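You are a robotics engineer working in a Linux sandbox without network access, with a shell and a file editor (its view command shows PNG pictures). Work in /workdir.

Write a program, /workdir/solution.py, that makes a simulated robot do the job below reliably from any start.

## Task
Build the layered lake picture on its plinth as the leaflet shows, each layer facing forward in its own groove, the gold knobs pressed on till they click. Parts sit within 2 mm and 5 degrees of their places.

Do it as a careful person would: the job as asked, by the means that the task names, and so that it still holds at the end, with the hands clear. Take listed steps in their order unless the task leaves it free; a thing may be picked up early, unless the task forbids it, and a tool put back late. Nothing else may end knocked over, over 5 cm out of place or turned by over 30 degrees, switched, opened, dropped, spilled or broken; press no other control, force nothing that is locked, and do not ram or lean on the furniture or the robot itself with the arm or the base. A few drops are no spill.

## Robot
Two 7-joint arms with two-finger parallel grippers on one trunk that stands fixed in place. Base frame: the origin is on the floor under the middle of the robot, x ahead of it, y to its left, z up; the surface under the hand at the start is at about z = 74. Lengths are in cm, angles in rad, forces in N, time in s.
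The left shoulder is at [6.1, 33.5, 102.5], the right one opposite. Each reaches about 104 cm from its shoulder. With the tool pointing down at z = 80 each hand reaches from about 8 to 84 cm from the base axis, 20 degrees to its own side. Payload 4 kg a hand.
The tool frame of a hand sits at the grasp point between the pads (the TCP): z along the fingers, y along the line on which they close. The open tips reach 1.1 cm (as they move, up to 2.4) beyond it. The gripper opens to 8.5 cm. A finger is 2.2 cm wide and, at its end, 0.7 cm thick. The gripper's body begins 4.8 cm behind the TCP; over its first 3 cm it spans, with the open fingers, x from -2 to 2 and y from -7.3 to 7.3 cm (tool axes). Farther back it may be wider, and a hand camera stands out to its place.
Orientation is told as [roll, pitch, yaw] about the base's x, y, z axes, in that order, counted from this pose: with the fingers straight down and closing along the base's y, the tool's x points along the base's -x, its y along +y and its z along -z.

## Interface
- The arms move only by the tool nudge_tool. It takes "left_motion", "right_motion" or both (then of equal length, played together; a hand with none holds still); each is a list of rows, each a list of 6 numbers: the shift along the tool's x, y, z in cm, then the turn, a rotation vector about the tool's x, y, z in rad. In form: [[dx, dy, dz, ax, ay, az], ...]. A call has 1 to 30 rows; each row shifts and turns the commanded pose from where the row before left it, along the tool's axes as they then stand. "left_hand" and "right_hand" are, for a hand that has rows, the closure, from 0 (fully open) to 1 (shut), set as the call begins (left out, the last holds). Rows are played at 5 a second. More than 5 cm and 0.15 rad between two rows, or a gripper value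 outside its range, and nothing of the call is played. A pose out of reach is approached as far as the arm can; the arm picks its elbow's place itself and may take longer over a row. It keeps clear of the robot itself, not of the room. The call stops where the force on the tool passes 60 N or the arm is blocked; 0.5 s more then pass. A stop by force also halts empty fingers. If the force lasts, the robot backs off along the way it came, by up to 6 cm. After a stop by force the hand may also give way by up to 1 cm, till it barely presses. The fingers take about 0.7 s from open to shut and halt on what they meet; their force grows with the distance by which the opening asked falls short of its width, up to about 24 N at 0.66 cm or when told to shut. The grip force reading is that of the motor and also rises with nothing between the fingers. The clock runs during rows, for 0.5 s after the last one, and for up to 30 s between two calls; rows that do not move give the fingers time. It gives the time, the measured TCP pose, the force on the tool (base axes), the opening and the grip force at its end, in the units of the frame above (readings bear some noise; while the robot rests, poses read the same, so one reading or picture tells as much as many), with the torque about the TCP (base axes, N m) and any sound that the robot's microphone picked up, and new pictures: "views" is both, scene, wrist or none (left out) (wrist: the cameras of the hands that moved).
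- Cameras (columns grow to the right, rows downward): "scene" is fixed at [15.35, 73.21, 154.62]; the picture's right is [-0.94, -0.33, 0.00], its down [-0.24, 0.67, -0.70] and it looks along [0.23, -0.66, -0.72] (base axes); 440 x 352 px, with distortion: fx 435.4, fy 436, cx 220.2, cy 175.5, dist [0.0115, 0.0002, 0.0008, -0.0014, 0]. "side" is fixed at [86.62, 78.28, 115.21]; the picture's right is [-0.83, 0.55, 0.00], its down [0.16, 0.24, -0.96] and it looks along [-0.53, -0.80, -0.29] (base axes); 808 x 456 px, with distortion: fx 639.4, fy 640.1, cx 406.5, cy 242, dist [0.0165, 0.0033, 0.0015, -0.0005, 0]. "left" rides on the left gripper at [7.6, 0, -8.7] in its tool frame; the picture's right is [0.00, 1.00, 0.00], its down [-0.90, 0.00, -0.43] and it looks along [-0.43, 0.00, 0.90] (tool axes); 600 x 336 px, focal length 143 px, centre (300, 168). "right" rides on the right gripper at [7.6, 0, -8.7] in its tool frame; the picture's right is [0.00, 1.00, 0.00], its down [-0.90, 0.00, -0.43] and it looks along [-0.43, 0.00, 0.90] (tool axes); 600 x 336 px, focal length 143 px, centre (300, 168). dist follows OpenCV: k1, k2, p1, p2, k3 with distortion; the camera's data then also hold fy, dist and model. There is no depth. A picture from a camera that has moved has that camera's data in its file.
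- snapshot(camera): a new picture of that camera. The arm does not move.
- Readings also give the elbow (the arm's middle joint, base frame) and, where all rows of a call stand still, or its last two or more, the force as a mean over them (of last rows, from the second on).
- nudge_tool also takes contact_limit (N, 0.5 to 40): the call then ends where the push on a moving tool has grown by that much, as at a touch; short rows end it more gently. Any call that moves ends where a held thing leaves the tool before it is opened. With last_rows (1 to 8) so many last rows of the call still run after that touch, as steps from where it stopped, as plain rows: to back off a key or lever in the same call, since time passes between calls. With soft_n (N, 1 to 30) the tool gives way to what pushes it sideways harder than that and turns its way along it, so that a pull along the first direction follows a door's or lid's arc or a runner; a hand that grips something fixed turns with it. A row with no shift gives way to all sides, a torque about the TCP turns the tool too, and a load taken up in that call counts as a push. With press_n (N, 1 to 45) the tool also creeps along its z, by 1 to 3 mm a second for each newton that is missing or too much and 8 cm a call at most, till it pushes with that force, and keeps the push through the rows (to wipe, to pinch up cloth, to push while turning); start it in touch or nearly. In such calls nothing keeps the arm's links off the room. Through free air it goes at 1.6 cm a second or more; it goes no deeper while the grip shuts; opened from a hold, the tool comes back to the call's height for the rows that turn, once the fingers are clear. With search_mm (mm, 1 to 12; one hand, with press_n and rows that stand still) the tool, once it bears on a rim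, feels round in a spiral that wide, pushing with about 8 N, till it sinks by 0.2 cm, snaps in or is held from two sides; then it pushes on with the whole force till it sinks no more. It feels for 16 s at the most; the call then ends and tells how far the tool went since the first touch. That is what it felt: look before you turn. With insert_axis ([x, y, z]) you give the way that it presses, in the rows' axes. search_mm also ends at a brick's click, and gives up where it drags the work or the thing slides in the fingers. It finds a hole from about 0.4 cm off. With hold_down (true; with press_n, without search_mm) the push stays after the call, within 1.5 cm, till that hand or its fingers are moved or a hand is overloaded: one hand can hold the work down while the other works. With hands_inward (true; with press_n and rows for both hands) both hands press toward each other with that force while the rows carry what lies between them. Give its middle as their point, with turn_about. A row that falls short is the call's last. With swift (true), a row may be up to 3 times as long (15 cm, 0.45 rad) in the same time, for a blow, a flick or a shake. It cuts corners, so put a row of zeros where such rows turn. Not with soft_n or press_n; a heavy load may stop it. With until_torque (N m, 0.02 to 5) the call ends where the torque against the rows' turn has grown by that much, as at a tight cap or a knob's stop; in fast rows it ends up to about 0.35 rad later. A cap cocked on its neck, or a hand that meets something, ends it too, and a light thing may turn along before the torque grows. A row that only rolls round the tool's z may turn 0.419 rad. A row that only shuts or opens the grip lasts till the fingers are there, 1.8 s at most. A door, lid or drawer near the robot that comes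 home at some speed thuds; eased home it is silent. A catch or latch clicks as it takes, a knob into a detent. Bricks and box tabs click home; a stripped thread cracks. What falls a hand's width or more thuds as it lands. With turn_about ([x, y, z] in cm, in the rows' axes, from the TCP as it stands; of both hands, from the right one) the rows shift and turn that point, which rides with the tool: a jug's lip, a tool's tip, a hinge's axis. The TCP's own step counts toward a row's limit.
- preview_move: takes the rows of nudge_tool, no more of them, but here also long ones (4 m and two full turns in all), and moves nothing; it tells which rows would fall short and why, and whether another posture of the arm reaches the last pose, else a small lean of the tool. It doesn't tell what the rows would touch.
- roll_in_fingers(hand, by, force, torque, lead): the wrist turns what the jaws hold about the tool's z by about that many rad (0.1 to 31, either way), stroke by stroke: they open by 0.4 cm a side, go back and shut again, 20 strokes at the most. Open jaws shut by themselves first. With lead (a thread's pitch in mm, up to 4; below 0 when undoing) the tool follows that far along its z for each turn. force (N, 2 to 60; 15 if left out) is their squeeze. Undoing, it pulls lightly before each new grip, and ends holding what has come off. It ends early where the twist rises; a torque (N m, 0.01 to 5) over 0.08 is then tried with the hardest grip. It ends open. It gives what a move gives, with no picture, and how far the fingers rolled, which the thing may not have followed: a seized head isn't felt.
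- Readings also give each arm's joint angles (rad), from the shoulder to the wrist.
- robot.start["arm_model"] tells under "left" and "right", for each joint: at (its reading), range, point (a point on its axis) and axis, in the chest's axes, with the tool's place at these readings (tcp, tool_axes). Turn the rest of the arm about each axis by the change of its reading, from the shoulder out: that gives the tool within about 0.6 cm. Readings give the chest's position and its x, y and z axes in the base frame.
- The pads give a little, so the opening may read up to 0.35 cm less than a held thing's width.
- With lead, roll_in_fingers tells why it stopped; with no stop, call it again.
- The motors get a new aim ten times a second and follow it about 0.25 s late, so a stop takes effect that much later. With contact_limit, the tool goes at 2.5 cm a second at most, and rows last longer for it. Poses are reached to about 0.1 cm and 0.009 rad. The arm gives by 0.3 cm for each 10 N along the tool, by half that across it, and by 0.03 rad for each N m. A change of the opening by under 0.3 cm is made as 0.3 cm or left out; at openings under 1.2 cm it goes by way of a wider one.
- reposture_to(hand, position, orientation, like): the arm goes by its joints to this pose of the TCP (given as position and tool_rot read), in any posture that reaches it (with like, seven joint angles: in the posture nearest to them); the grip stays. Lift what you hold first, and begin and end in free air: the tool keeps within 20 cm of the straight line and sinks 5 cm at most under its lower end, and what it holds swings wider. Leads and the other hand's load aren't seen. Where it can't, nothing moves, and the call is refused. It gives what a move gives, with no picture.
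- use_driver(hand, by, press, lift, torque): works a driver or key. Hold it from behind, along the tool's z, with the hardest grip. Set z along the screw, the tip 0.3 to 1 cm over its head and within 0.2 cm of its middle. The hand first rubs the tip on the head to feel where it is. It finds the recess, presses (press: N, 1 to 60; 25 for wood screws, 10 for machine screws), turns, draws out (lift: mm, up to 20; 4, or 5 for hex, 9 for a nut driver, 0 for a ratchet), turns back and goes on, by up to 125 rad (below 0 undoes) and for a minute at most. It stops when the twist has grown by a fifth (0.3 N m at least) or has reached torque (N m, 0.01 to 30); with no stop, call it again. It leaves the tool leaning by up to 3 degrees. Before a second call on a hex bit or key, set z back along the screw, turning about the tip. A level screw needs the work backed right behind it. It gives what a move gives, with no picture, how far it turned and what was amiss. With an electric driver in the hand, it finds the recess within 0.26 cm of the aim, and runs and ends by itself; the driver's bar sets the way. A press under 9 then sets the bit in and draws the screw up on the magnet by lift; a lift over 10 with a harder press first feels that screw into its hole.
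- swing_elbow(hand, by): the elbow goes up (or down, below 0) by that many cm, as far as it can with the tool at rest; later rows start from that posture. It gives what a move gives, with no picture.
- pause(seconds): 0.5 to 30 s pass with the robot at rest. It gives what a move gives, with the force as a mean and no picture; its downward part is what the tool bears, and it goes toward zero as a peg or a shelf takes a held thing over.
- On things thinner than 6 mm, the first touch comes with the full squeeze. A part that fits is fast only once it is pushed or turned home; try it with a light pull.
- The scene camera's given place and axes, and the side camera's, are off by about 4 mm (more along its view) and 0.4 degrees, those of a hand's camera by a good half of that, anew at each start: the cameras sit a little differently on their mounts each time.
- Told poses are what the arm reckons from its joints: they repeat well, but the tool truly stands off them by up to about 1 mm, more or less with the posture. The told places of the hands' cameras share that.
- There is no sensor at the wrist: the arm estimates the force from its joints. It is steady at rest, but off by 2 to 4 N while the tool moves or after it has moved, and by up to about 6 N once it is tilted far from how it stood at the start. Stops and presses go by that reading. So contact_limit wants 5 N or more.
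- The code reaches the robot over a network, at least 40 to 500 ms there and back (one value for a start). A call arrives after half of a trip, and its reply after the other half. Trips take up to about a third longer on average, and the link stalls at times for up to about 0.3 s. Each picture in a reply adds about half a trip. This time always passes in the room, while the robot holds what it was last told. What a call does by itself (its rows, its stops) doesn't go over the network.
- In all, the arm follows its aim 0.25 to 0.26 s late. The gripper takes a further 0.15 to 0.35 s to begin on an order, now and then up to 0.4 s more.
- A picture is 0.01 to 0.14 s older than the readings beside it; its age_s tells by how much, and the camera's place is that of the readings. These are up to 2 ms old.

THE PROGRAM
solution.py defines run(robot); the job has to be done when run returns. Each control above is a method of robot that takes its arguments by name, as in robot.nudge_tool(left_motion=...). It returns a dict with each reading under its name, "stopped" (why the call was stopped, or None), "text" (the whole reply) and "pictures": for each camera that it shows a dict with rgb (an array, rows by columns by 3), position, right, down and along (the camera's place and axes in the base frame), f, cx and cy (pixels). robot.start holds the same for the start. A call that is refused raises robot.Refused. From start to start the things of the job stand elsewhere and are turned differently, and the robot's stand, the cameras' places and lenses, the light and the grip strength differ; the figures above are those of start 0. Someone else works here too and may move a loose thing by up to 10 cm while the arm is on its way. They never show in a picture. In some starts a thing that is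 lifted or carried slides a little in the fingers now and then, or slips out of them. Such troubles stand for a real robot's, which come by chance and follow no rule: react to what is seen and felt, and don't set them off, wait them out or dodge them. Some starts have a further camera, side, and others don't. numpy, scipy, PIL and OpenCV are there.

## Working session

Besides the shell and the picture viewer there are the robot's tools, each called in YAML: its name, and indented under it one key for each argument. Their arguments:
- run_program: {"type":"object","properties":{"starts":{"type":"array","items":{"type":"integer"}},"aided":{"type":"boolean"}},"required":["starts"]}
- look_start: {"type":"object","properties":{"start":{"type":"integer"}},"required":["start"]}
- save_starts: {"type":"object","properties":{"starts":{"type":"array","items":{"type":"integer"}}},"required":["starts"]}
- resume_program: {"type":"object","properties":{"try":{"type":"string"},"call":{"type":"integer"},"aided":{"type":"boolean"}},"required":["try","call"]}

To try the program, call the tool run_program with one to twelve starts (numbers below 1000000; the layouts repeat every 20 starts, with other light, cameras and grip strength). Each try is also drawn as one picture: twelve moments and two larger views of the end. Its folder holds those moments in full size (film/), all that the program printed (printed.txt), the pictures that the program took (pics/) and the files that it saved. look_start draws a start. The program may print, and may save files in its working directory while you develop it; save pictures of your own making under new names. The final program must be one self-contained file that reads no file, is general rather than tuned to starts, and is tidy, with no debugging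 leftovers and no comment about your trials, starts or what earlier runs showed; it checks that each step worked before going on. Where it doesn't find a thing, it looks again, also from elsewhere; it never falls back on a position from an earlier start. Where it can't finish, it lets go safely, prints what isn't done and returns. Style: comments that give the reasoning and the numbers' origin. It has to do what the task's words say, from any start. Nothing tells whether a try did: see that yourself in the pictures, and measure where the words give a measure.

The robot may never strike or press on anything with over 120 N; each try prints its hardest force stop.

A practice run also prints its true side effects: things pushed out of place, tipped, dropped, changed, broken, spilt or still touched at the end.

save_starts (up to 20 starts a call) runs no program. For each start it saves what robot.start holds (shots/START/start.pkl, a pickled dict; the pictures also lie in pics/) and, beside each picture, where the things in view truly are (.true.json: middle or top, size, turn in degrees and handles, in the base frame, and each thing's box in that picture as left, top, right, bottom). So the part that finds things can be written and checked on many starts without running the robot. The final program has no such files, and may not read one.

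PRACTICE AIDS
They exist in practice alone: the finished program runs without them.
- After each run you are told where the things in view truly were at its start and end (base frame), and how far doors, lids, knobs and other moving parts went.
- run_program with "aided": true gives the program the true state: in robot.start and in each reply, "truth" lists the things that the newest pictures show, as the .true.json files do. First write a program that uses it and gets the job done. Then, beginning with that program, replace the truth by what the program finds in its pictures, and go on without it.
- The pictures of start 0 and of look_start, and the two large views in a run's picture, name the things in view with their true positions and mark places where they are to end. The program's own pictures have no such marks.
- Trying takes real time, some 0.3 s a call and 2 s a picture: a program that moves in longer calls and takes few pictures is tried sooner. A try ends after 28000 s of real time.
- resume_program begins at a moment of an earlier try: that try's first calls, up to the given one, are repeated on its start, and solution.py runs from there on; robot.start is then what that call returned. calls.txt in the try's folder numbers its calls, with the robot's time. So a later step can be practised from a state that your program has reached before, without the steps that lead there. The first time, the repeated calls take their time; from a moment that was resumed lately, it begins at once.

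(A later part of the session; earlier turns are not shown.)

```bash
cd /workdir; cat src/a_head.py src/b_arm.py
```

```text
from contextlib import suppress

import cv2
import numpy as np
from scipy import ndimage
from scipy.optimize import linear_sum_assignment
from scipy.spatial.transform import Rotation

UP = np.array([0.0, 0.0, 1.0])
HAND_DOWN = np.diag([-1.0, 1.0, -1.0])      # tool axes at roll = pitch = yaw = 0


class Trouble(Exception):
    """A step did not work, and may be tried afresh."""


class Lost(Trouble):
    """The carried part is no longer in the fingers."""


class Awkward(Trouble):
    """This hand can't get at something; the other one may."""


class GiveUp(Exception):
    """A step did not work, and another try would not help."""


FAILURES = (Trouble, ValueError, IndexError, cv2.error)     # the others arise where a picture shows nothing to fit


def unit(v):
    v = np.asarray(v, float)
    return v / np.linalg.norm(v)


def turn(vector):
    return cv2.Rodrigues(np.asarray(vector, float))[0]


def turn_of(matrix):
    return Rotation.from_matrix(matrix).as_rotvec()


def about_z(angle):
    return turn([0.0, 0.0, angle])


def wrap(angle):
    return (angle + np.pi) % (2 * np.pi) - np.pi


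class Pose:
    """A rigid frame: R holds its axes as columns, p is its origin (cm)."""

    def __init__(self, p=(0, 0, 0), R=None):
        self.p = np.array(p, float)
        self.R = np.eye(3) if R is None else np.array(R, float)

    def __mul__(self, other):
        return Pose(self.p + self.R @ other.p, self.R @ other.R)

    def __call__(self, points):
        return np.asarray(points, float) @ self.R.T + self.p

    @property
    def inv(self):
        return Pose(-self.R.T @ self.p, self.R.T)

    @property
    def yaw(self):
        return np.arctan2(self.R[1, 0], self.R[0, 0])

    def shifted(self, by):
        return Pose(self.p + by, self.R)

    def raised(self, by):
        return Pose(self.p + by * UP, self.R)

    def at_height(self, z):
        return Pose([self.p[0], self.p[1], z], self.R)

    def moved(self, step):
        """Shifted and turned along its own axes by a 6-vector."""
        return self * Pose(step[:3], turn(step[3:]))


def flat(x, y, z, yaw):
    return Pose([x, y, z], about_z(yaw))


def hand_down(p, yaw, lean=0.0):
    """Fingers down. The camera lies toward yaw + 180 degrees; a lean lowers it."""
    return Pose(p, about_z(yaw) @ HAND_DOWN @ turn([0, -lean, 0]))


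# ---------------------------------------------------------------- arms

class Chain:
    """Kinematics of one arm, from the model given with the start."""

    def __init__(self, start, side):
        model = start["arm_model"][side]
        chest = Pose(start["chest position"], np.array(start["chest axes"]).T)
        self.q0 = np.array(model["at"])
        self.limits = np.array(model["range"])
        self.points = chest(model["point"])
        self.axes = np.array([unit(chest.R @ a) for a in model["axis"]])
        axes = Rotation.from_matrix(np.array(model["tool_axes"]).T).as_matrix()
        self.tool = chest * Pose(model["tcp"], axes)
        self.wrist = np.linalg.norm(self.tool.p - self.points[5])
        # Shoulder to wrist, with the elbow still bent by half a radian.
        self.span = 0.968 * np.linalg.norm(np.diff(self.points[1::2], axis=0), axis=1).sum()
        self.wall = -np.inf           # the y of a wall on the robot's right

    def ceiling(self, pose):
        """The greatest height at which the arm can hold the tool over this place."""
        wrist = pose.p - self.wrist * pose.R[:, 2] - self.points[1]
        rise = self.span ** 2 - wrist[0] ** 2 - wrist[1] ** 2
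        return pose.p[2] - wrist[2] + np.sqrt(rise) if rise > 0 else -np.inf

    def forward(self, q):
        R, t, points, axes = np.eye(3), np.zeros(3), [], []
        for point, axis, angle in zip(self.points, self.axes, q - self.q0):
            points.append(R @ point + t)
            axes.append(R @ axis)
            step = turn(axis * angle)
            t = t + R @ (point - step @ point)
            R = R @ step
        return Pose(t, R) * self.tool, np.array(points), np.array(axes)

    def error(self, pose, q):
        """The way from the tool to the pose, and the Jacobian; 30 cm count as one radian."""
        now, points, axes = self.forward(q)
        error = np.r_[(pose.p - now.p) / 30, cv2.Rodrigues(pose.R @ now.R.T)[0].ravel()]
        return error, np.vstack([np.cross(axes, now.p - points).T / 30, axes.T])

    def solve(self, pose, q):
        """Newton steps from q; the third joint (the elbow's swing) stays as it is."""
        q = np.array(q, float)
        for _ in range(30):
            error, J = self.error(pose, q)
            if np.linalg.norm(error) < 5e-4:
                return q
            J[:, 2] = 0
            step = np.linalg.solve(J.T @ J + 1e-4 * np.eye(7), J.T @ error)
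            q += step * min(1.0, 0.6 / np.abs(step).max())
        return None

    def follow(self, poses, q):
        """The joints after these poses, moving as little as they can, as rows move them.

        None if a joint comes near its stop or the arm nearly stretches or straightens its wrist.
        """
        q = np.array(q, float)
        least = min(0.12, self.room(q) - 0.01)
        for pose in poses:
            for _ in range(2):
                error, J = self.error(pose, q)
                q += J.T @ np.linalg.solve(J @ J.T + 1e-4 * np.eye(6), error)
            if np.linalg.norm(error) > 0.03 or self.room(q) < least or q[3] < 0.3:
                return None
        return q if self.off_wall(q) else None

    def off_wall(self, q):
        """Whether the elbow, some 5 cm thick, keeps clear of the wall."""
        return self.forward(q)[1][3, 1] > self.wall + 8

    def room(self, q):
        """Least distance of a joint from its stop (rad). The elbow needs far less: the pose fixes its bend."""
        return np.minimum(q - self.limits[:, 0], (self.limits[:, 1] - q) * [1, 1, 1, 6, 1, 1, 1]).min()

    def posture(self, pose, swings=(0.0, 0.3, -0.3, 0.6, -0.6), margin=0.15):
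        """An elbow-up posture that reaches the pose with room at all stops, or None."""
        wrist = pose.p - self.wrist * pose.R[:, 2] - self.points[0]
        heading = np.arctan2(wrist[1], wrist[0])
        roll = (heading - pose.yaw) * self.axes[0][2]
        for swing in swings:
            q = self.solve(pose, [heading * self.axes[0][2], 0.6, swing, 1.5, 0, 1.1, -roll])
            if q is not None and self.room(wrap(q)) > margin and q[5] > 0.15 and abs(q[4]) < 2.0 and self.off_wall(q):
                return wrap(q)
        return None


class Hand:
    """One arm with its gripper and camera."""

    def __init__(self, robot, side):
        self.robot, self.side = robot, side
        self.chain = Chain(robot.start, side)
        self.closure = 0.0
        self.fix = Pose()             # the camera's true frame within the told one
        self.safe = CLEAR             # the height at which hand and load pass over everything
        self.origin = None            # where it gripped what it holds, and with what opening it came
        self.table = None             # the table's tint in this camera
        self.bias = np.zeros(3)       # the tool's place by the camera's reading, less that by its own
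        self.read(robot.start)
        self.aim = self.pose          # the commanded pose, from which rows count
        self.sure = True              # False where a touch has left the aim only roughly known

    def read(self, reply):
        side = self.side
        self.reply = reply
        R = Rotation.from_euler("xyz", reply[side + "_tool_rot"]).as_matrix() @ HAND_DOWN
        self.pose = Pose(reply[side + "_position"] + self.bias, R)
        self.q = np.array(reply[side + "_joint angles"])
        self.force = np.array(reply[side + "_force"])
        self.width = reply[side + "_gripper_width"]

    def call(self, control, **arguments):
        try:
            self.read(getattr(self.robot, control)(**arguments))
        except self.robot.Refused as why:
            raise Trouble("the %s arm refused a move: %s" % (self.side, why))

    def play(self, poses, opening=None, **options):
        """Send the poses as rows. Returns why the call stopped, or None."""
        if opening is not None:
            self.closure = float(np.clip(1 - opening / 8.5, 0, 1))
        for first in range(0, len(poses), 30):
            rows, last = [], self.aim
            for pose in poses[first:first + 30]:
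                step = last.inv * pose
                rows.append([float(v) for v in np.r_[step.p, turn_of(step.R)]])
                last = pose
            arguments = {self.side + "_motion": rows, **options}
            if opening is not None and first == 0:
                arguments[self.side + "_hand"] = self.closure
            self.call("nudge_tool", **arguments)
            self.aim = last
            if self.reply["stopped"] or "press_n" in options or "soft_n" in options:
                self.aim, self.sure = self.pose, False
            if self.reply["stopped"]:
                return self.reply["stopped"]
        return None

    def line(self, goal, step=4.0, start=None):
        """Poses on the straight way to the goal, at most step cm and 0.147 rad apart."""
        start = start or self.aim
        swing = turn_of(start.R.T @ goal.R)
        n = int(max(1, np.ceil(np.linalg.norm(goal.p - start.p) / step - 1e-6),
                    np.ceil(np.linalg.norm(swing) / 0.147)))
        return [Pose(start.p + (goal.p - start.p) * k / n, start.R @ turn(swing * k / n))
                for k in range(1, n + 1)]

    def check(self, stopped):
        if stopped and "left the tool" in stopped:
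            self.origin = None
            raise Lost("the part slipped out of the %s hand" % self.side)
        if stopped:
            raise Trouble("the %s hand %s" % (self.side, stopped))

    def arrive(self, stopped):
        """Check a move through free air, and keep the aim in step with the readings."""
        self.check(stopped)
        for _ in range(2):
            off = self.aim.inv * self.pose
            off = np.r_[off.p, turn_of(off.R)]
            short = self.sure and (np.linalg.norm(off[:3]) > 0.4 or np.linalg.norm(off[3:]) > 0.02)
            if not short:
                self.aim = self.aim.moved(off * (0.4 if self.sure else 1.0))
                self.sure = True
                return
            self.check(self.play([self.aim] * 3))         # it may only be lagging
        self.aim, self.sure = self.pose, False
        raise Awkward("the %s hand fell short of its aim" % self.side)

    def lower(self, z, step=0.4, force=6):
        """Straight down to this height, or till something bears. Returns whether it did."""
        stopped = self.play(self.line(self.aim.at_height(z), step), contact_limit=force)
        if stopped and "as much as was asked" not in stopped:
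            self.check(stopped)
        return bool(stopped)

    def touch(self, z):
        """Lower a held part so slowly that it won't be pushed along in the pads. Returns the height reached."""
        self.lower(z, 0.1, 5)
        return self.pose.p[2]

    def feed(self, aim, rim, end, shifts):
        """Lower a part past a rim, down to the end (both heights of the TCP). Returns whether it went in.

        Where it lands on the rim it is lifted, and tried again at the next shift.
        """
        ahead = about_z(aim.yaw)
        for shift in shifts:
            self.move(self.aim.at_height(rim + 0.35), aim.shifted(ahead @ shift).at_height(rim + 0.35))
            # 0.35 cm too deep means about 4 N, whatever the force reading does.
            self.lower(rim - 0.35, 0.15, 5)
            if self.pose.p[2] < rim - 0.15 and self.touch(end) < rim - 0.6 * (rim - end):
                note("  fed", shift, self.pose.p - aim.p, "%.2f %.2f" % (rim - self.pose.p[2], rim - end))
                return True
            note("  miss", shift, self.pose.p - aim.p, "%.2f" % (rim - self.pose.p[2]))
        return False

    def press(self, force, rows=5, **options):
        """Push straight down with this force, however the tool leans. Returns whether something clicked."""
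        down = (self.aim.R.T @ -UP).tolist()
        stopped = self.play([self.aim] * rows, press_n=force, insert_axis=down, **options)
        if stopped and "left the tool" in stopped:
            self.check(stopped)
        return any(sound in str(self.reply.get("heard")) for sound in ("snap", "click"))

    def move(self, *legs, opening=None, **options):
        """Straight moves that end in free air; a leg is a pose or (pose, cm per row)."""
        poses = []
        for leg in legs:
            goal, step = leg if isinstance(leg, tuple) else (leg, 4.0)
            poses += self.line(goal, step, poses[-1] if poses else None)
        self.arrive(self.play(poses, opening, **options))

    def route(self, goal, height, start, q):
        """Rows up to the height, across and down, and the joints after them; None if there are none.

        The tool turns about the vertical the short way, or the long way if a joint forbids that.
        Far out, the way sinks under the height as far as the arm's length demands.
        """
        def lowered(pose):
            return pose.at_height(min(pose.p[2], max(self.chain.ceiling(pose), min(start.p[2], goal.p[2]))))

        first, over = (pose.at_height(max(height, pose.p[2])) for pose in (start, goal))
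        up = self.line(lowered(first), start=start) if lowered(first).p[2] > start.p[2] else []
        down = self.line(goal, start=lowered(over)) if lowered(over).p[2] > goal.p[2] else []
        whole = over.R @ first.R.T
        short = np.arctan2(whole[1, 0] - whole[0, 1], whole[0, 0] + whole[1, 1])
        tilt = turn_of((about_z(short) @ first.R).T @ over.R)
        way = max(np.linalg.norm(over.p - first.p), np.linalg.norm(lowered(over).p - lowered(first).p))
        for spin in (short, short - np.copysign(2 * np.pi, short)):
            n = int(max(1, np.ceil(way / 4.0), np.ceil((abs(spin) + np.linalg.norm(tilt)) / 0.145)))
            rows = list(up)
            for k in np.arange(1, n + 1) / n:
                pose = Pose(first.p + (over.p - first.p) * k, about_z(spin * k) @ first.R @ turn(tilt * k))
                rows += self.line(lowered(pose), 4.9, rows[-1] if rows else start)
            rows += down or self.line(goal, start=rows[-1])[int(np.allclose(goal.p, rows[-1].p)):]
            end = self.chain.follow(rows, q)
            if end is not None:
                return rows, end
        return None

    def travel(self, goal, height=0.0, opening=None):
        """Go to the goal by way of the height; by the joints where rows can't do it."""
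        if abs(self.q[2]) > 1.0:              # rows let the elbow drift sideways over time
            self.call("swing_elbow", hand=self.side, by=30)
        way = self.route(goal, height, self.aim, self.q)
        if way:
            self.arrive(self.play(way[0], opening))
            return

        def high(pose):                       # going by the joints, the tool may sink by some cm on the way
            return pose.at_height(max(pose.p[2], min(height + 4, self.chain.ceiling(pose))))

        # The change of posture ends over the goal, or nearer to the place where the arm has most freedom.
        inward = (self.chain.points[1] * [1, 0.7, 0] + [36, 0, 0] - goal.p) * [1, 1, 0]
        for share in (0, 0.3, 0.6, 1):
            via = high(goal.shifted(share * inward))
            q = self.chain.posture(via)
            if q is not None and (share == 0 or self.route(goal, height, via, q)):
                self.move(high(self.aim), opening=opening)
                self.reposture(via, q)
                self.arrive(self.play(self.route(goal, height, via, q)[0] if share else self.line(goal)))
                return
        raise Awkward("out of the %s hand's reach" % self.side)

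    def reposture(self, goal, q):
        angles = Rotation.from_matrix(goal.R @ HAND_DOWN).as_euler("xyz")
        self.call("reposture_to", hand=self.side, position=(goal.p - self.bias).tolist(),
                  orientation=angles.tolist(), like=q.tolist())
        self.aim = self.pose if self.reply["stopped"] else goal
        self.arrive(self.reply["stopped"])

    def grip(self, opening):
        """Drive the fingers to this opening (cm) and wait for them."""
        self.play([self.aim], opening)
        return self.width

    def pinch(self, width):
        """Close on a frail thing in the least steps there are (0.3 cm, about 12 N) till it is held."""
        for opening in np.arange(width + 0.24, width - 1.1, -0.31):
            self.play([self.aim] * 3, opening)
            if self.reply[self.side + "_gripper_force"] > 11:
                break
        return self.width

    def let_go(self, opening, rise):
        self.grip(opening)
        self.origin, self.safe = None, CLEAR
        self.move(self.aim.raised(rise))

    def feel(self, pose, point, depth, height=1.5):
        """Lower the shut fingertips, turned as in the pose, on a point. Returns how far over it they stop."""
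        # Of leaning fingers only the lower edge touches.
        tip = [-np.clip(8 * pose.R[2, 0], -1.0, 1.0), 0, finger_reach(0)]
        over = pose.shifted(point - pose(tip))
        self.move(over.raised(height), opening=0)
        self.grip(0)
        return self.touch(over.p[2] - depth) - over.p[2]

    def look(self):
        """A picture. Its camera pose is the finest reading there is, so it also trims the others."""
        view = View(self.robot.snapshot(camera=self.side)["pictures"][self.side], self.fix, self.width)
        if self.table is None:
            self.table = table_tint(view)
        view.colours = Colours(view.rgb, self.table)
        trim = 0.3 * (view.tool.p - self.pose.p)
        self.bias = self.bias + trim
        self.aim, self.pose = self.aim.shifted(trim), self.pose.shifted(trim)
        return view
```

```bash
cd /workdir; cat src/c_view.py src/d_models.py
```

```text
# ---------------------------------------------------------------- pictures

# The hand camera's nominal place on the tool (from the robot's description).
MOUNT = Pose([7.56, 0.0, -8.73], np.array([[0, 1, 0], [-0.9025, 0, -0.4307], [-0.4307, 0, 0.9025]]).T)


def finger_reach(opening):
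    """How far the tips stand beyond the TCP; they move on an arc as they shut."""
    return 2.4 - 1.3 * (max(opening, 0.0) / 8.5) ** 2.6


class Box:
    """A box given by its frame and its lower and upper corner in that frame."""

    def __init__(self, pose, low, high):
        self.pose, self.low, self.high = pose, np.array(low, float), np.array(high, float)

    def hides(self, eye, points, grow=0.0):
        """Whether the box, grown all round, lies between the eye above and each point under its top."""
        back = self.pose.inv
        a = back(eye)
        ray = back(points) - a
        ray[np.abs(ray) < 1e-9] = 1e-9
        t0, t1 = (self.low - grow - a) / ray, (self.high + grow - a) / ray
        enter, leave = np.minimum(t0, t1).max(1), np.maximum(t0, t1).min(1)
        top = self.pose((self.low + self.high) / 2)[2] + np.abs(self.pose.R[2]) @ (self.high - self.low) / 2
        return (enter < leave) & (enter < 1) & (leave > 0) & (points[:, 2] < top - 0.15)

    def distance(self, points):
        local = self.pose.inv(points)
        return np.linalg.norm(np.maximum(0, np.maximum(self.low - local, local - self.high)), axis=1)


class View:
    """A hand camera's picture. fix is the camera's true frame within the told one."""

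    def __init__(self, picture, fix, opening):
        axes = np.array([picture["right"], picture["down"], picture["along"]], float).T
        self.told = Pose(picture["position"], Rotation.from_matrix(axes).as_matrix())
        self.camera = self.told * fix
        self.tool = self.told * MOUNT.inv
        self.opening = opening
        self.f = float(picture["f"])
        self.centre = np.array([picture["cx"] - 0.5, picture["cy"] - 0.5])   # as array indices
        self.rgb = np.asarray(picture["rgb"], np.float32)
        if picture.get("dist") is not None:
            (cx, cy), fy = self.centre, picture.get("fy", self.f)
            self.rgb = cv2.undistort(self.rgb, np.array([[self.f, 0, cx], [0, fy, cy], [0, 0, 1]]),
                                     np.array(picture["dist"], float), None,
                                     np.array([[self.f, 0, cx], [0, self.f, cy], [0, 0, 1]]))

    def pixels(self, points, camera=None):
        local = (camera or self.camera).inv(points)
        return self.f * local[..., :2] / np.maximum(local[..., 2:], 0.1) + self.centre

    def rays(self, pixels):
        plane = (np.asarray(pixels, float) - self.centre) / self.f
        return np.concatenate([plane, np.ones_like(plane[..., :1])], -1) @ self.camera.R.T

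    def on_level(self, pixels, z):
        rays = self.rays(pixels)
        return self.camera.p + rays * (z - self.camera.p[2]) / rays[..., 2:]

    def sample(self, pixels, image=None):
        pixels = np.asarray(pixels, np.float32)
        grid = pixels.reshape(pixels.shape[0], -1, 2)
        image = self.rgb if image is None else image
        out = cv2.remap(image, grid, None, cv2.INTER_LINEAR, borderMode=cv2.BORDER_REPLICATE)
        return out.reshape(pixels.shape[:-1] + image.shape[2:])

    def inside(self, pixels, margin=3):
        height, width = self.rgb.shape[:2]
        return (pixels > margin).all(-1) & (pixels < [width - 1 - margin, height - 1 - margin]).all(-1)

    def shows(self, points, boxes=(), grow=0.25):
        """Whether points are in the picture, and hidden neither by the gripper nor by boxes."""
        half, tip = self.opening / 2, finger_reach(self.opening)
        gripper = [Box(self.tool, [-2, -4.5, -12], [2, 4.5, -4.8])]
        for hand in (self.tool, self.tool * flat(0, 0, 0, np.pi)):      # each finger, and the links behind it
            gripper += [Box(hand, [-1.1, half, -3], [1.1, half + 1.3, tip]),
                        Box(hand, [-1.3, half, -12], [1.3, 7.3, tip - 4.2])]
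        seen = self.inside(self.pixels(points))
        for box in [*gripper, *boxes]:
            seen &= ~box.hides(self.camera.p, points, grow)
        return seen


def woodness(rgb):
    """Red over green, which shade hardly changes: wood 0.16, board 0.02, table -0.03."""
    return (rgb[..., 0] - rgb[..., 1]) / (rgb[..., 0] + rgb[..., 1] + 12)


def lightness(rgb):
    return np.log(rgb.sum(-1) + 20)


def any_change(rgb):
    return np.log(rgb + 10)


def ink(rgb):
    """High for what is dyed or dark, low for the white board."""
    return (rgb.max(-1) - 2 * rgb.min(-1)) / 100


class Edges:
    """Points on a part's edges, each with the edge's direction and the way out of the part.

    cue maps colours to a number that falls by at least drop from inside to outside,
    or to three numbers of which one changes by that much.
    """

    def __init__(self, points, along, out, cue, drop):
        self.points = np.asarray(points, float).reshape(-1, 3)
        self.along = np.broadcast_to(along, self.points.shape)
        self.out = np.broadcast_to(out, self.points.shape)
        self.cue, self.drop = cue, drop

    def placed(self, pose):
        return Edges(pose(self.points), self.along @ pose.R.T, self.out @ pose.R.T, self.cue, self.drop)

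    def only(self, keep):
        return Edges(self.points[keep], self.along[keep], self.out[keep], self.cue, self.drop)


def segment(a, b, out, cue, drop, spacing=0.35):
    a, b = np.array(a, float), np.array(b, float)
    n = max(2, int(round(np.linalg.norm(b - a) / spacing)) + 1)
    return Edges(np.linspace(a, b, n), unit(b - a), np.array(out, float), cue, drop)


def circle(centre, radius, cue, drop, n=16):
    """A level circle; a negative radius makes it a hole."""
    angle = np.arange(n) * 2 * np.pi / n
    out = np.c_[np.cos(angle), np.sin(angle), np.zeros(n)]
    return Edges(np.array(centre) + abs(radius) * out, np.cross(UP, out), np.sign(radius) * out, cue, drop)


def measure(view, pose, edges, reach, boxes=()):
    """Find the edges near where the pose puts them.

    Returns the model points found, their picture normals, how far along these they lie,
    and how many were looked for.
    """
    world = pose(edges.points)
    at = view.pixels(world)
    keep = view.shows(world, boxes)
    if not keep.any():
        return np.zeros((0, 3)), np.zeros((0, 2)), np.zeros(0), 0
    world, at = world[keep], at[keep]
    along = view.pixels(world + 0.01 * edges.along[keep] @ pose.R.T) - at
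    along /= np.linalg.norm(along, axis=1, keepdims=True) + 1e-12
    normal = along[:, ::-1] * [1, -1]
    outward = view.pixels(world + 0.01 * edges.out[keep] @ pose.R.T) - at
    normal *= np.sign((normal * outward).sum(1, keepdims=True))
    steps = np.arange(-reach - 2.5, reach + 2.51, 0.5)
    line = at[:, None] + steps[:, None] * normal[:, None]
    profile = sum(view.sample(line + k * along[:, None]) for k in (-0.7, 0, 0.7)) / 3
    cue = edges.cue(profile)
    fall = cue[:, 3:-7] + cue[:, 2:-8] - cue[:, 7:-3] - cue[:, 8:-2]
    if fall.ndim == 3:
        fall = np.abs(fall).max(2)
    best = np.argmax(fall * (1 - 0.3 * (steps[5:-5] / reach) ** 2), 1)
    rows = np.arange(len(best))
    good = fall[rows, best] / 2 > edges.drop
    # Below a pixel: unmix each colour into the inner and the outer one. The shares need not add up to 1,
    # as the ground darkens toward a part; the fourth channel only holds them near it where the hues are alike.
    window = profile[rows[:, None], best[:, None] + np.arange(1, 10)]
    window = np.concatenate([window, np.full(window.shape[:2] + (1,), 15.0)], -1)
    sides = np.stack([window[:, :2].mean(1), window[:, -2:].mean(1)], 1)
    mix = 1 - (window @ np.linalg.pinv(sides))[..., 0]
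    centre = steps[best + 5]
    offset = centre + 1.75 - 0.5 * mix[:, 1:-1].sum(1)
    good &= np.abs(offset - centre) < 1.3
    return edges.points[keep][good], normal[good], ((at * normal).sum(1) + offset)[good], int(keep.sum())


class Fit:
    """Moves a model's numbers x till its edges lie on those in the pictures.

    place(x) gives a (camera, part) pose for each view; edges(view, part) gives the edges to seek.
    spread is how far each number is expected to be from its first guess; boxes(view) gives what is in the way.
    """

    def __init__(self, views, place, edges, guess, spread, reaches=(6, 3, 1.5), boxes=None):
        guess, spread = np.array(guess, float), np.array(spread, float)
        x = guess.copy()
        for reach in reaches:
            found, self.sought = [], 0
            for view, (camera, part) in zip(views, place(x)):
                seen_as = view.camera * camera.inv * part
                parts = [measure(view, seen_as, e, reach, boxes(view) if boxes else ()) for e in edges(view, seen_as)]
                found.append([np.concatenate([p[i] for p in parts]) for i in range(3)])
                self.sought += sum(p[3] for p in parts)

            def misses(x):
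                return np.concatenate([(view.pixels(part(points), camera) * normal).sum(1) - target
                                       for view, (camera, part), (points, normal, target)
                                       in zip(views, place(x), found)])

            miss = misses(x)
            J = np.stack([(misses(x + d) - miss) * 1e3 for d in np.diag(spread) * 1e-3], 1)
            step = np.zeros(len(x))
            # Outliers lose their say step by step; 0.5 px is an edge point's worth.
            for scale in reach * np.array([1.0, 0.6, 0.4, 0.3, 0.3]):
                weight = 1 / (1 + ((miss + J @ step) / scale) ** 2) ** 2 / 0.5 ** 2
                normal_matrix = J.T @ (J * weight[:, None]) + np.eye(len(x))
                step = -np.linalg.solve(normal_matrix, J.T @ (weight * miss) + (x - guess) / spread)
            x = x + step * spread
        self.x, self.miss, self.found = x, misses(x), found
        self.error = np.sqrt(np.diag(np.linalg.inv(normal_matrix))) * spread
        self.count = int((np.abs(self.miss) < 0.8).sum())
        self.share = self.count / max(self.sought, 1)


# ---------------------------------------------------------------- the kit

PLINTH = (9.0, 5.4, 2.4)        # half length, half depth, height; its frame lies in its top
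SLOT = (6.95, 1.4)
ROSE_HOLE = (4.0, -3.5)


def slab_edges(view, pose, half, height, cue, drop, way=1, corner=0.7, feet=True):
    """The outline of a slab, or with way = -1 of a window in it.

    Each side of the outline is a top edge, or the foot of a wall that is in sight.
    """
    eye, edges = pose.inv(view.camera.p), []
    for axis in (0, 1):
        for sign in (-1, 1):
            out, along = sign * np.eye(3)[axis], np.eye(3)[1 - axis] * (half[1 - axis] - corner)
            wall = way * (eye @ out - half[axis]) * height / (eye[2] + height) * view.f / eye[2]
            # A wall under 3 px wide blurs into its top edge.
            if wall < 0.5 or (wall > 3 if feet else wall < 1.5):
                middle = out * half[axis] - UP * height * (wall > 3)
                edges.append(segment(middle - along, middle + along, way * out, cue, drop))
    return edges


def plinth_edges(view, pose):
    """The outline, and the rims of the dark slots and holes."""
    edges = slab_edges(view, pose, PLINTH[:2], PLINTH[2], woodness, 0.04)
    for sign in (-1, 1):
        x, y = sign * SLOT[0], SLOT[1]
        edges.append(circle([sign * ROSE_HOLE[0], ROSE_HOLE[1], 0], -0.32, any_change, 0.2, 8))
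        for k in (-1, 1):
            edges.append(segment([x + k * 0.44, y - 1.6, 0], [x + k * 0.44, y + 1.6, 0], [-k, 0, 0], lightness, 0.2, 0.6))
            edges.append(segment([x - 0.15, y + k * 2.03, 0], [x + 0.15, y + k * 2.03, 0], [0, -k, 0], lightness, 0.2))
    return edges


# A side's frame lies where its tenon leaves the panel; x is the way that its grooves face.
PANEL = (0.435, 2.97, 9.8)      # half thickness, half width, height
RIB, TENON, PIN, PIN_RADIUS = 0.52, 1.4, 1.8, 0.4
SIDE_BOX = ([-PANEL[0], -PANEL[1], 0], [PANEL[0] + RIB, PANEL[1], PANEL[2]])


def lack_of_red(rgb):
    return -np.log(rgb[..., 0] + 10)


def side_edges(view, pose):
    """The outline of the teal panel. Ribs cover its inner face, so that never counts as teal."""
    t, w, h = PANEL
    eye = pose.inv(view.camera.p)
    back, near = eye[0] < -t, np.sign(eye[1])
    end = abs(eye[1]) > w + 0.5

    def edge(a, b, out, spacing=0.35):
        return segment(a, b, out, lack_of_red, 0.15, spacing)

    edges = [edge([-t + 0.2, -near * w, h], [t - 0.2, -near * w, h], [0, -near, 0], 0.15)]
    if end:
        edges += [edge([t, near * w, 0.4], [t, near * w, h - 0.4], [1, 0, 0]),
                  edge([-t + 0.2, near * w, 0], [t - 0.2, near * w, 0], [0, 0, -1], 0.1),
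                  segment([-t + 0.2, near * w, h], [t - 0.2, near * w, h], UP, any_change, 0.12, 0.1)]
    if back:
        edges += [edge([-t, -w + 0.3, 0], [-t, w - 0.3, 0], [0, 0, -1]),
                  edge([-t, -near * w, 0.4], [-t, -near * w, h - 0.4], [0, -near, 0])]
    else:
        edges += [edge([-t, sign * 1.2, h], [-t, sign * (w - 0.2), h], [-1, 0, 0]) for sign in (-1, 1)]
        if end:
            edges.append(edge([-t, near * w, 0.4], [-t, near * w, h - 0.4], [-1, 0, 0]))
    return edges


def held_side_edges(view, pose):
    """The edges that cross a side in the hand: its foot and its top, on the face under the camera."""
    t, w, h = PANEL
    eye = pose.inv(view.camera.p)
    if abs(eye[1]) > w:
        a, b = np.array([[0.2 - t, w, 0], [t - 0.2, w, 0]]) * [1, np.sign(eye[1]), 1]
    else:
        a, b = np.array([[-t, 1.0, 0], [-t, 1.6, 0]])
    edges = [segment(a, b, -UP, lack_of_red, 0.15, 0.1), segment(a + h * UP, b + h * UP, UP, any_change, 0.12, 0.1)]
    return edges if abs(eye[1]) > w or eye[0] < 0 else edges[1:]       # the ribs hide the inner face


def top_edges(view, pose):
    """What shows of a standing side from above: the teal top's outline and the pin's far rim."""
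    t, w, h = PANEL
    eye = pose.inv(view.camera.p)
    rim = circle([0, 0, h + PIN], PIN_RADIUS, woodness, 0.06, 16)
    edges = [rim.only(rim.out @ eye < 1.5)]
    for sign in (-1, 1):
        if eye[0] > -t - 0.3:
            edges.append(segment([-t, sign * 1.5, h], [-t, sign * (w - 0.2), h], [-1, 0, 0], lack_of_red, 0.15, 0.2))
        if sign * eye[1] < w + 0.3:
            edges.append(segment([0.2 - t, sign * w, h], [t - 0.2, sign * w, h], [0, sign, 0], lack_of_red, 0.15, 0.08))
    return edges


# A layer's frame lies in the middle of its lower edge; its front faces -y, as the plinth's does.
LAYER = (6.45, 0.15, 9.6)       # half width, half thickness, height
LAYER_BOX = ([-LAYER[0], -LAYER[1], 0], LAYER)
GROOVE_PITCH = 0.8
# The leaflet's order from the back to the front, each with its tint against the table's.
LAYERS = {"sky": (0.48, -0.67, -0.4), "mountain": (0.2, 0.3, -0.8), "pines": (0.02, -0.03, -1.2),
          "lake": (-0.42, 0.43, -0.7), "boat": (0.85, -0.08, -0.95), "reeds": (-0.15, -0.55, -0.4),
          "window": (-0.27, 0.04, -1.15)}


def layer_edges(view, pose):
    """The outline of a layer seen edge-on from above, where it stands out beyond the rack's rails."""
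    w, t, h = LAYER
    eye = pose.inv(view.camera.p)
    edges = []
    for end in (-1, 1):
        edges.append(segment([end * w, -0.06, h], [end * w, 0.06, h], [end, 0, 0], ink, 0.2, 0.03))
        for face in (-1, 1):
            inner = [end * w, face * t, 2.5] if face * eye[1] > t else [end * 4.3, face * t, h]
            edges.append(segment(inner, [end * (w - 0.2), face * t, h - 0.05], [0, face, 0], ink, 0.2,
                                 np.linalg.norm(np.subtract(inner, [end * w, 0, h])) / 7))
    return edges


def layer_corner(view, pose):
    """Of a layer in the hand, the lower corner under the camera ends the outline."""
    end = np.sign(pose.inv(view.camera.p)[0])
    return [segment([end * LAYER[0], -0.04, 0], [end * LAYER[0], 0.04, 0], [end, 0, 0], ink, 0.15, 0.02)]


RACK_PITCH = 3.8
PLATE = (8.2, 2.8, 0.7)         # half length, half width, thickness; its frame lies in its top
WINDOW = (5.6, 2.05)
PLATE_BOX = ([-PLATE[0], -PLATE[1], -PLATE[2]], [PLATE[0], PLATE[1], 0])


def plate_edges(view, pose, cue=woodness, drop=0.04, feet=True):
    return (slab_edges(view, pose, PLATE[:2], PLATE[2], cue, drop, 1, 0.5, feet)
            + slab_edges(view, pose, WINDOW, PLATE[2], cue, drop, -1, 0.5, feet))


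def held_plate_edges(view, pose):
    """In the hand the plate may be seen against other wood."""
    return plate_edges(view, pose, any_change, 0.1) + [circle([s * SLOT[0], 0, 0], -0.44, any_change, 0.15) for s in (-1, 1)]


def fitted_plate_edges(view, pose):
    """On the frame the feet of the plate's walls are lost against the layers, so only top edges count."""
    return plate_edges(view, pose, any_change, 0.12, False)
```

```bash
cd /workdir; cat src/e_plan.py src/f_small.py
```

```text
# ---------------------------------------------------------------- the table from above

TABLE = 74.0                    # its height, from the robot's description
BOARD = (14.0, 12.5, 0.8)       # half sizes and thickness of the two white boards
CELL = 0.3
GRID = np.stack(np.meshgrid(np.arange(10, 85, CELL), np.arange(-66, 54, CELL), indexing="ij"), -1)


def level(z):
    return np.concatenate([GRID, np.full(GRID.shape[:2] + (1,), float(z))], -1)


def footprint(pose, half_x, half_y):
    local = (GRID - pose.p[:2]) @ pose.R[:2, :2]
    return (np.abs(local) < [half_x, half_y]).all(-1)


def near(point, radius):
    return np.linalg.norm(GRID - point[:2], axis=-1) < radius


def plan(view, image, z):
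    """A picture's values as they would lie on a level plane; nan where that isn't in sight."""
    pixels = view.pixels(level(z))
    tips = view.pixels(view.tool([1.1, 0, 2.7]))[1]
    values = view.sample(pixels, np.asarray(image, np.float32))
    values[~view.inside(pixels) | (pixels[..., 1] > tips)] = np.nan
    return values


def tint(rgb):
    """Log red over green, log blue over green, log green: light only shifts the last."""
    logs = np.log(np.asarray(rgb, np.float32) + 4)
    return np.stack([logs[..., 0] - logs[..., 1], logs[..., 2] - logs[..., 1], logs[..., 1]], -1)


def table_tint(view):
    """The table's tint: the greener of the two big pale surfaces, table and boards."""
    seen = plan(view, tint(cv2.blur(view.rgb, (3, 3))), TABLE)[GRID[..., 0] > 20]
    seen = seen[(np.abs(seen[:, :2]) < 0.3).all(1) & (seen[:, 2] > 4.2)]
    if len(seen) < 1000:
        raise Trouble("the table isn't in sight")
    return np.median(seen[seen[:, 0] < np.percentile(seen[:, 0], 15) + 0.04], 0)


class Colours:
    """What a picture's pixels are made of, judged against the table's tint."""

    def __init__(self, rgb, table):
        self.tint = tint(rgb) - table
        self.red, self.blue, self.light = np.moveaxis(self.tint, -1, 0)
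        self.glare = rgb[..., 1] > 228          # only a sunlit board is this bright; it loses its tint
        self.strength = np.hypot(self.red - 0.06, self.blue + 0.02)
        self.hue = np.degrees(np.arctan2(self.blue + 0.02, self.red - 0.06))

    def dyed(self, low, high, strength):
        return (self.hue > low) & (self.hue < high) & (self.strength > strength)

    @property
    def plain(self):                # bare table or board, in light or in shade
        return (self.strength < 0.15) & (self.light > -0.8)

    @property
    def table(self):
        return self.plain & (self.red < 0.04) & ~self.glare

    @property
    def wood(self):
        return self.dyed(-60, -25, 0.19)

    @property
    def teal(self):
        return (self.red < -0.05) & (self.light < -0.15) & (np.abs(self.blue) < 0.25)


def search(score, inner, outer, yaws=np.arange(0, 180, 3), within=None):
    """The level pose at which a shape fits a score map best, and how well (1 at most).

    inner and outer are rectangles (x, y, half x, half y). The score should be 1 in the
    inner ones and -1 in what the outer ones add to them.
    """
    score = np.nan_to_num(score).astype(np.float32)
    size = int(max(np.hypot(abs(x) + a, abs(y) + b) for x, y, a, b in outer) / CELL) + 1
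    steps = np.arange(-size, size + 1) * CELL
    offsets = np.stack(np.meshgrid(steps, steps, indexing="ij"), -1)
    within = np.ones(score.shape, bool) if within is None else within
    rows, columns = np.nonzero(within)
    crop = tuple(slice(max(0, i.min() - size), i.max() + size + 1) for i in (rows, columns))
    best = (-np.inf,)
    for yaw in np.radians(yaws):
        local = offsets @ about_z(yaw)[:2, :2]

        def cover(rectangles):
            return np.max([np.clip((r[2:] - np.abs(local - r[:2])) / CELL + 0.5, 0, 1).prod(-1)
                           for r in np.array(rectangles)], 0)

        core = cover(inner)
        rim = np.maximum(cover(outer) - core, 0)
        kernel = (core / core.sum() - rim / rim.sum()) / 2
        fit = cv2.filter2D(score[crop], -1, kernel.astype(np.float32), borderType=cv2.BORDER_CONSTANT)
        fit[~within[crop]] = -1
        at = np.unravel_index(fit.argmax(), fit.shape)
        if fit[at] > best[0]:
            best = (float(fit[at]), GRID[crop][at], yaw)
    return flat(*best[1], TABLE, best[2]), best[0]


def agreed(maps):
    """The least of several maps, each counting only where it shows something."""
    return np.fmin.reduce(maps)


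def find_plinth(views, near_to=None):
    """The plinth by its wooden top; which way it faces is left open."""
    score = agreed([plan(v, v.colours.wood * 1.0 - v.colours.plain, TABLE + PLINTH[2]) for v in views])
    pose, fit = search(score, [(0, 0, *PLINTH[:2])], [(0, 0, PLINTH[0] + 1.8, PLINTH[1] + 1.8)],
                       within=None if near_to is None else near(near_to, 14))
    return pose.raised(PLINTH[2]), fit


def find_board(views, within):
    """A white board, with its long sides' axis as x. What stands on it counts for nothing."""
    score = agreed([plan(v, v.colours.plain * 1.0 - 2 * v.colours.table, TABLE + BOARD[2]) for v in views])
    pose, fit = search(score, [(0, 0, *BOARD[:2])], [(0, 0, BOARD[0] + 1.5, BOARD[1] + 1.5)], within=within)
    return pose.raised(BOARD[2]), fit


def find_sides(views, within):
    """Sides standing in their holders: a teal top, either side of the pin, over a dark column."""
    top = TABLE + PLINTH[2] + PANEL[2]
    maps = [np.nan_to_num(plan(v, v.colours.teal, top - 0.1)) for v in views]
    maps += [plan(v, ~v.colours.plain | (v.colours.light < -0.25), top - down) for v in views for down in (4, 8)]
    score, found = 2 * agreed(maps) - 1, []
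    within = within & ndimage.binary_dilation(score > 0, iterations=8)
    while within.any() and len(found) < 2:
        pose, fit = search(score, [(0, s * 1.9, PANEL[0], 1.1) for s in (-1, 1)],
                           [(0, s * 2.5, PANEL[0] + 1.2, 1.7) for s in (-1, 1)], np.arange(0, 180, 3), within)
        if fit < 0.3:
            break
        within &= ~near(pose.p, 5)
        pose = pose.raised(PLINTH[2])
        # The grooves are on the side where the ribs' wood shows beside the teal.
        ribs = np.array([[0.8, y, PANEL[2] - 0.1] for y in np.arange(-2.8, 2.9, 0.2) if abs(y) > 1])
        ways = [pose, pose * flat(0, 0, 0, np.pi)]
        reds = [sum(v.sample(v.pixels(way(ribs)), v.colours.red).mean() for v in views) for way in ways]
        note("  side", pose.p, "%.2f" % fit, np.array(reds))
        found.append(ways[int(np.argmax(reds))])
    return found


def find_plate(views, away):
    """The top plate by its wooden frame round a plain window."""
    score = agreed([plan(v, v.colours.wood * 1.0 - v.colours.plain, TABLE + 2.0) for v in views])
    (x, y, _), (a, b) = PLATE, WINDOW
    bars = [(0, s * (y + b) / 2, x, (y - b) / 2) for s in (-1, 1)]
    bars += [(s * (x + a) / 2, 0, (x - a) / 2, y) for s in (-1, 1)]
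    return search(score, bars, [(0, 0, x + 1.2, y + 1.2)], within=~away)


def find_rack(views, slots, board):
    """The rack by the top edges of the layers that still stand in these slots (-3 to 3)."""
    top = TABLE + BOARD[2] + LAYER[2]
    score = 2 * agreed([plan(v, ~v.colours.plain, top - 0.1) for v in views]) - 1
    # The layers stand along the board's short sides, their fronts toward the robot.
    yaw = np.degrees(board.yaw + np.pi / 2) % 180 - 180
    pose, fit = search(score, [(0, RACK_PITCH * k, LAYER[0], 0.25) for k in slots],
                       [(0, RACK_PITCH * k, LAYER[0] + 1.5, 1.3) for k in slots],
                       yaw + np.arange(-6, 6.1, 1.5), near(board.p, 1.8))
    return pose.raised(BOARD[2]), fit


def layer_tint(views, pose):
    """The tint of a layer's top bar, from the views that see it from aside."""
    samples = []
    for view in views:
        eye = pose.inv(view.camera.p)
        bar = pose([[x, np.sign(eye[1]) * LAYER[1], LAYER[2] - 0.45] for x in np.arange(-6, 6.1, 0.5)])
        seen = view.shows(bar)
        if seen.sum() > 8:
            samples.append((abs(eye[1]) / eye[2], np.median(view.sample(view.pixels(bar[seen]), view.colours.tint), 0)))
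    if not samples:
        raise Trouble("a layer isn't in sight")
    return max(samples, key=lambda sample: sample[0])[1]


def unlike(seen, name):
    """How far a tint is from a layer's; lightness counts less, as it depends on the shade."""
    return np.linalg.norm((seen - LAYERS[name]) * [1, 1, 0.3])


# ---------------------------------------------------------------- knobs and roses

def rings(profile, n=24):
    """Points on circles about the z axis, one circle for each (radius, height)."""
    angle = np.arange(n) * 2 * np.pi / n
    return np.concatenate([np.c_[r * np.cos(angle), r * np.sin(angle), np.full(n, z)] for r, z in profile])


def along(axis, p=(0, 0, 0)):
    """A frame with this z axis and a level y axis."""
    heading, tilt = np.arctan2(axis[1], axis[0]), np.arccos(np.clip(axis[2], -1, 1))
    return Pose(p, about_z(heading) @ turn([0, tilt, 0]))


PEG = 1.3                                                 # the length of a rose's peg
LEVELS = TABLE + np.array([0, BOARD[2], PLINTH[2]])       # what a small part may rest on


class Knob:
    """A round part's frame lies at the end that goes first onto its seat; z runs to its top."""
    name, hues = "gold knob", (-95, -58)
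    width, height = 1.9, 2.0            # between the pads; from end to end
    middle = 1.0                        # height of the coloured body's middle
    body = rings([(0.95, 0), (0.95, 1.7), (0.86, 1.91), (0.65, 2.0)])
    blur = np.full(len(body), 0.04)     # how far the outline may stray from these points
    peg, solid = None, body
    flank = (0.0, 1.8)                  # from where to where the pads can bear on it
    rests = (0, 90)                     # the ways in which it can safely be put down, the best first
    tilts = (0, 90, 180)                # the ways in which it can rest on a level top


class PinkRose:
    name, hues = "pink rose", (0, 50)
    width, height, middle = 2.2, 2.6, 1.9
    body = rings([(0.88, 1.3), (1.15, 2.3), (0.6, 2.6)])
    blur = np.repeat([0.04, 0.15, 0.15], 24)        # the disc under the petals is truly round
    peg = rings([(0.29, 0), (0.29, 1.3)], 8)
    solid = np.r_[peg, rings([(0.88, 1.3), (1.1, 1.5), (1.1, 2.6)])]
    flank = (1.5, 2.6)
    rests = (62, 90, 114)                           # from 114 degrees it rolls over on its side
    tilts = (0, 62, 90, 180)


class GreenRose(PinkRose):
    name, hues = "green rose", (-100, -62)


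class Outline:
    """The blob of a small part's colour round a point in a picture, enlarged for finer edges."""
    ZOOM = 3
    WAYS = rings([(1, 0)])[:, :2]

    def __init__(self, view, point, kind, table):
        self.view = view
        self.scale = self.ZOOM * view.f / view.camera.inv(point)[2]        # enlarged pixels per cm
        half = int(3.6 * self.scale)
        self.corner = view.pixels(point) - half / self.ZOOM
        steps = np.arange(2 * half + 1) / self.ZOOM
        self.colours = Colours(view.sample(self.corner + np.stack(np.meshgrid(steps, steps), -1)), table)
        self.wood = self.colours.dyed(-62, -20, 0.16)
        dyed = ndimage.binary_opening(self.colours.dyed(*kind.hues, 0.24), iterations=2)
        blobs, _ = ndimage.label(ndimage.binary_closing(dyed, iterations=2))
        rows, columns = np.indices(blobs.shape)
        shares = np.bincount(blobs[np.hypot(rows - half, columns - half) < 1.6 * self.scale])
        shares[0] = 0
        self.mask = ndimage.binary_fill_holes(blobs == shares.argmax()) & (shares.max() > 0)
        self.area = self.mask.sum() / self.scale ** 2
        if self.mask.any():
            self.reach = (np.argwhere(self.mask)[:, ::-1] @ self.WAYS.T).max(0) + 0.5

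    def pixels(self, points):
        return (self.view.pixels(points) - self.corner) * self.ZOOM

    def drawn(self, points):
        hull = cv2.convexHull(np.round(self.pixels(points) * 16).astype(np.int32))
        return cv2.fillConvexPoly(np.zeros(self.mask.shape, np.uint8), hull, 1, shift=4) > 0

    def equations(self, pose, kind):
        """For each way out of the blob: how a shift moves the model's outline, and how far it has to go."""
        world = pose(kind.body)
        reach = self.pixels(world) @ self.WAYS.T
        outermost = reach.argmax(0)
        middle = pose([0, 0, kind.middle])
        slopes = (self.pixels(middle + 0.01 * np.eye(3)) - self.pixels(middle)) / 0.01
        return np.c_[self.WAYS @ slopes.T, self.reach - reach.max(0)] / (kind.blur[outermost, None] * self.scale)

    def mismatch(self, pose, kind):
        """The area (square cm) on which picture and model disagree, less what speaks for the model."""
        body = self.drawn(pose(kind.body))
        wrong = (body ^ self.mask).sum() / self.scale ** 2
        facing = unit(pose.p - self.view.camera.p) @ pose.R[:, 2]       # 1 if the lower end faces the camera
        if kind.peg is None:
            # A knob's hole is far darker than the face round it.
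            hole, face = (np.median(self.view.sample(self.pixels(pose(rings([(r, 0)], 8))), self.colours.light))
                          for r in (0.12, 0.68))
            return wrong - 4 * max(facing - 0.1, 0) * (min(face - hole, 1.0) - 0.3)
        # A peg is a thin strip of wood; wood that goes on beside it is something else.
        free = ~body | (facing > 0)
        peg = self.drawn(pose(kind.peg)) & free
        beside = self.drawn(pose(kind.peg * [2.6, 2.6, 1])) & free & ~peg
        score = (peg & ~self.wood).sum() - (peg & self.wood).sum() + (beside & self.wood).sum()
        return wrong + 2 * score / self.scale ** 2


def fit_small(outlines, kind, middle, axis):
    """The pose with this axis that fits the outlines best."""
    pose = along(axis, middle - kind.middle * axis)
    for _ in range(3):
        rows = np.concatenate([outline.equations(pose, kind) for outline in outlines])
        weight = 1 / np.sqrt(1 + (rows[:, 3:] / 2) ** 2)
        pose = pose.shifted(np.linalg.lstsq(rows[:, :3] * weight, rows[:, 3] * weight[:, 0], rcond=0.02)[0])
    return pose


def lowest(pose, kind):
    return pose(kind.solid)[:, 2].min()


def pose_small(outlines, kind, middle):
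    """Try the ways in which the part can rest. Returns the best pose, its cost and its lead over any unlike one."""
    def trial(tilt, heading):
        pose = fit_small(outlines, kind, middle, tilted(tilt, heading))
        afloat = max(np.abs(LEVELS - lowest(pose, kind)).min() - 0.3, 0)
        return np.mean([outline.mismatch(pose, kind) for outline in outlines]) + 2 * afloat, tilt, heading, pose

    trials = [trial(tilt, heading) for tilt in kind.tilts for heading in range(0, 360 if 0 < tilt < 180 else 1, 15)]
    _, tilt, heading, _ = min(trials, key=lambda t: t[0])
    cost, _, _, pose = min((trial(tilt, heading + more) for more in range(-9, 10, 3)), key=lambda t: t[0])
    rival = min(t[0] for t in trials if t[3].R[:, 2] @ pose.R[:, 2] < 0.5)
    return pose, cost, rival - cost


def goldness(outlines):
    """Above 0 for a knob, below for the green rose: their hues are close, but the knob is redder."""
    colours = np.concatenate([o.colours.tint[ndimage.binary_erosion(o.mask, iterations=5)] for o in outlines])
    bright = colours[colours[:, 2] >= np.median(colours[:, 2])]
    return np.median(bright[:, 0] + 0.2 * bright[:, 1]) - 0.11


def small_spots(view, kind, boxes, middle):
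    """Where blobs of about this part's colour and size lie on the table, the likeliest first."""
    colours = view.colours
    blobs, _ = ndimage.label(ndimage.binary_opening(colours.dyed(*kind.hues, 0.25), np.ones((2, 2))))
    spots = []
    for number, window in enumerate(ndimage.find_objects(blobs), 1):
        pixels = np.argwhere(blobs[window] == number) + [window[0].start, window[1].start]
        pixel = pixels.mean(0)[::-1]
        if view.rays(pixel)[2] > -0.2:
            continue
        point = view.on_level(pixel, TABLE + 1.7)
        area = len(pixels) * (view.camera.inv(point)[2] / view.f) ** 2
        if 1.2 < area < 12 and len(pixels) > 0.35 * blobs[window].size and view.shows(point[None], boxes, 0)[0]:
            red, blue, _ = np.median(colours.tint[tuple(pixels.T)], 0)
            gold = red + 0.2 * blue > 0.11
            other = kind is not PinkRose and gold != (kind is Knob)
            spots.append((np.linalg.norm(point[:2] - middle) + 25 * other, point))
    return [point for cost, point in sorted(spots, key=lambda spot: spot[0]) if cost < 75]


# ---------------------------------------------------------------- room for the gripper

def filled(low, high, spacing):
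    """Points through a box and through its mirror image across the tool's y."""
    steps = [np.linspace(a, b, int(np.ceil((b - a) / spacing)) + 1) for a, b in zip(low, high)]
    points = np.stack(np.meshgrid(*steps), -1).reshape(-1, 3)
    return np.r_[points, points * [1, -1, 1]]


def finger_points(width, opening):
    """The pads and the links behind them, all the way from this opening to a part's width."""
    near, far, tip = width / 2 + 0.1, opening / 2, finger_reach(width)
    return np.r_[filled([-1.1, near, tip - 2], [1.1, far + 0.66, tip], 0.7),
                 filled([-0.7, far + 1.35, tip - 2], [0.7, far + 1.35, tip - 0.65], 0.7)]


# Linkage, body, camera, the box opposite it and the wrist, from the description and from pictures of the hand.
BODY = np.r_[filled([-2, 0, -4.8], [2, 4.5, -1.3], 1.5), filled([-2, 0, -8.5], [2, 7.3, -4.8], 2),
             filled([4, 0, -11.5], [9.7, 4.5, -8.5], 2), filled([-5.6, 0, -12.5], [-4, 3, -8.5], 2),
             rings([(4.5, z) for z in (-8.5, -10.5, -13, -16)] + [(7, z) for z in range(-19, -38, -3)], 12)]


def clearance(points, boxes):
    return min(points[:, 2].min() - TABLE, *(box.distance(points).min() for box in boxes))


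class Ground:
    """What the pictures show of the other loose things round a small part."""

    def __init__(self, views, pose, kind):
        self.maps = []
        for view in views:
            # 1 for bare ground, -1 for a thing, 0 for the part itself and for deep shade.
            colours = view.colours
            marks = np.float32(colours.strength < 0.15) * (colours.light > -1.6) - (colours.strength > 0.2)
            own = cv2.convexHull(np.round(view.pixels(pose(kind.solid * [1.25, 1.25, 1]))).astype(np.int32))
            self.maps.append((view, cv2.fillConvexPoly(marks, own, 0)))

    def occupied(self, points):
        """How many points may lie in a thing: no picture shows bare ground behind them, and some show a thing."""
        points = points[points[:, 2] < TABLE + 3.5]
        bare, thing = np.zeros((2, len(points)), bool)
        for view, marks in self.maps if len(points) else []:
            pixels = view.pixels(points)
            seen = view.sample(pixels[:, None], marks)[:, 0] * view.inside(pixels)
            bare |= seen > 0.5
            thing |= seen < -0.5
        return (thing & ~bare).sum()


def round_grips(kind, lean):
    """Tool poses in a round part's frame at this lean, each with its flaw: the less it holds, the more."""
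    tip, grips = finger_reach(kind.width), []
    flank = np.linspace([0, 0, kind.flank[0]], [0, 0, kind.flank[1]], 20)
    for across in (0, 0.4, -0.4, 0.8, -0.8):
        for depth in np.arange(-0.3, 1.7, 0.15):
            grip = hand_down(flank.mean(0), 0, lean) * Pose([across, 0, depth - tip])
            local = grip.inv(flank)
            held = np.ptp(kind.flank) * ((np.abs(local[:, 0]) < 1.1) & (local[:, 2] < tip)).mean()
            if held > 0.55:
                grips.append((2 * (np.ptp(kind.flank) - held) - depth + abs(across), grip))
    return sorted(grips, key=lambda grip: grip[0])


def end_grips(yaw):
    """A lying knob can also be taken by its two ends, though only to be laid down elsewhere."""
    middle = Pose([0, 0, Knob.middle], turn([0, np.pi / 2, 0]) @ about_z(yaw + np.pi / 2))
    return sorted(((1.5 - depth + abs(across), middle * Pose([across, 0, depth - finger_reach(Knob.height)]))
                   for depth in (0.7, 0.3) for across in (0, 0.4, -0.4, 0.8, -0.8)), key=lambda grip: grip[0])


def self_clear(tool):
    """Whether the wrist, 31 cm behind the TCP, stays well off the robot's trunk."""
    return tool([0, 0, -31])[0] > 17


def tilted(tilt, heading):
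    """The direction that is tilted from the vertical by so many degrees, toward a heading."""
    return about_z(np.radians(heading)) @ turn([0, np.radians(tilt), 0]) @ UP


def tilt_of(pose):
    return np.degrees(np.arccos(np.clip(pose.R[2, 2], -1, 1)))


def seen_shift(hand, view, kind, pose):
    """How far a small part is seen from this pose, across the line of sight; None if it isn't seen."""
    middle = pose([0, 0, kind.middle])
    outline = Outline(view, middle, kind, hand.table)
    return fit_small([outline], kind, middle, pose.R[:, 2]).p - pose.p if outline.area > 1 else None


def pattern(spacing, radius):
    """Level shifts on a honeycomb, the nearest first."""
    steps = np.arange(-8, 9)
    points = [spacing * np.array([i + j / 2, j * np.sqrt(3) / 2, 0]) for i in steps for j in steps]
    return sorted((p for p in points if np.linalg.norm(p) < radius), key=lambda p: np.hypot(p[0], 1.3 * p[1]))
```

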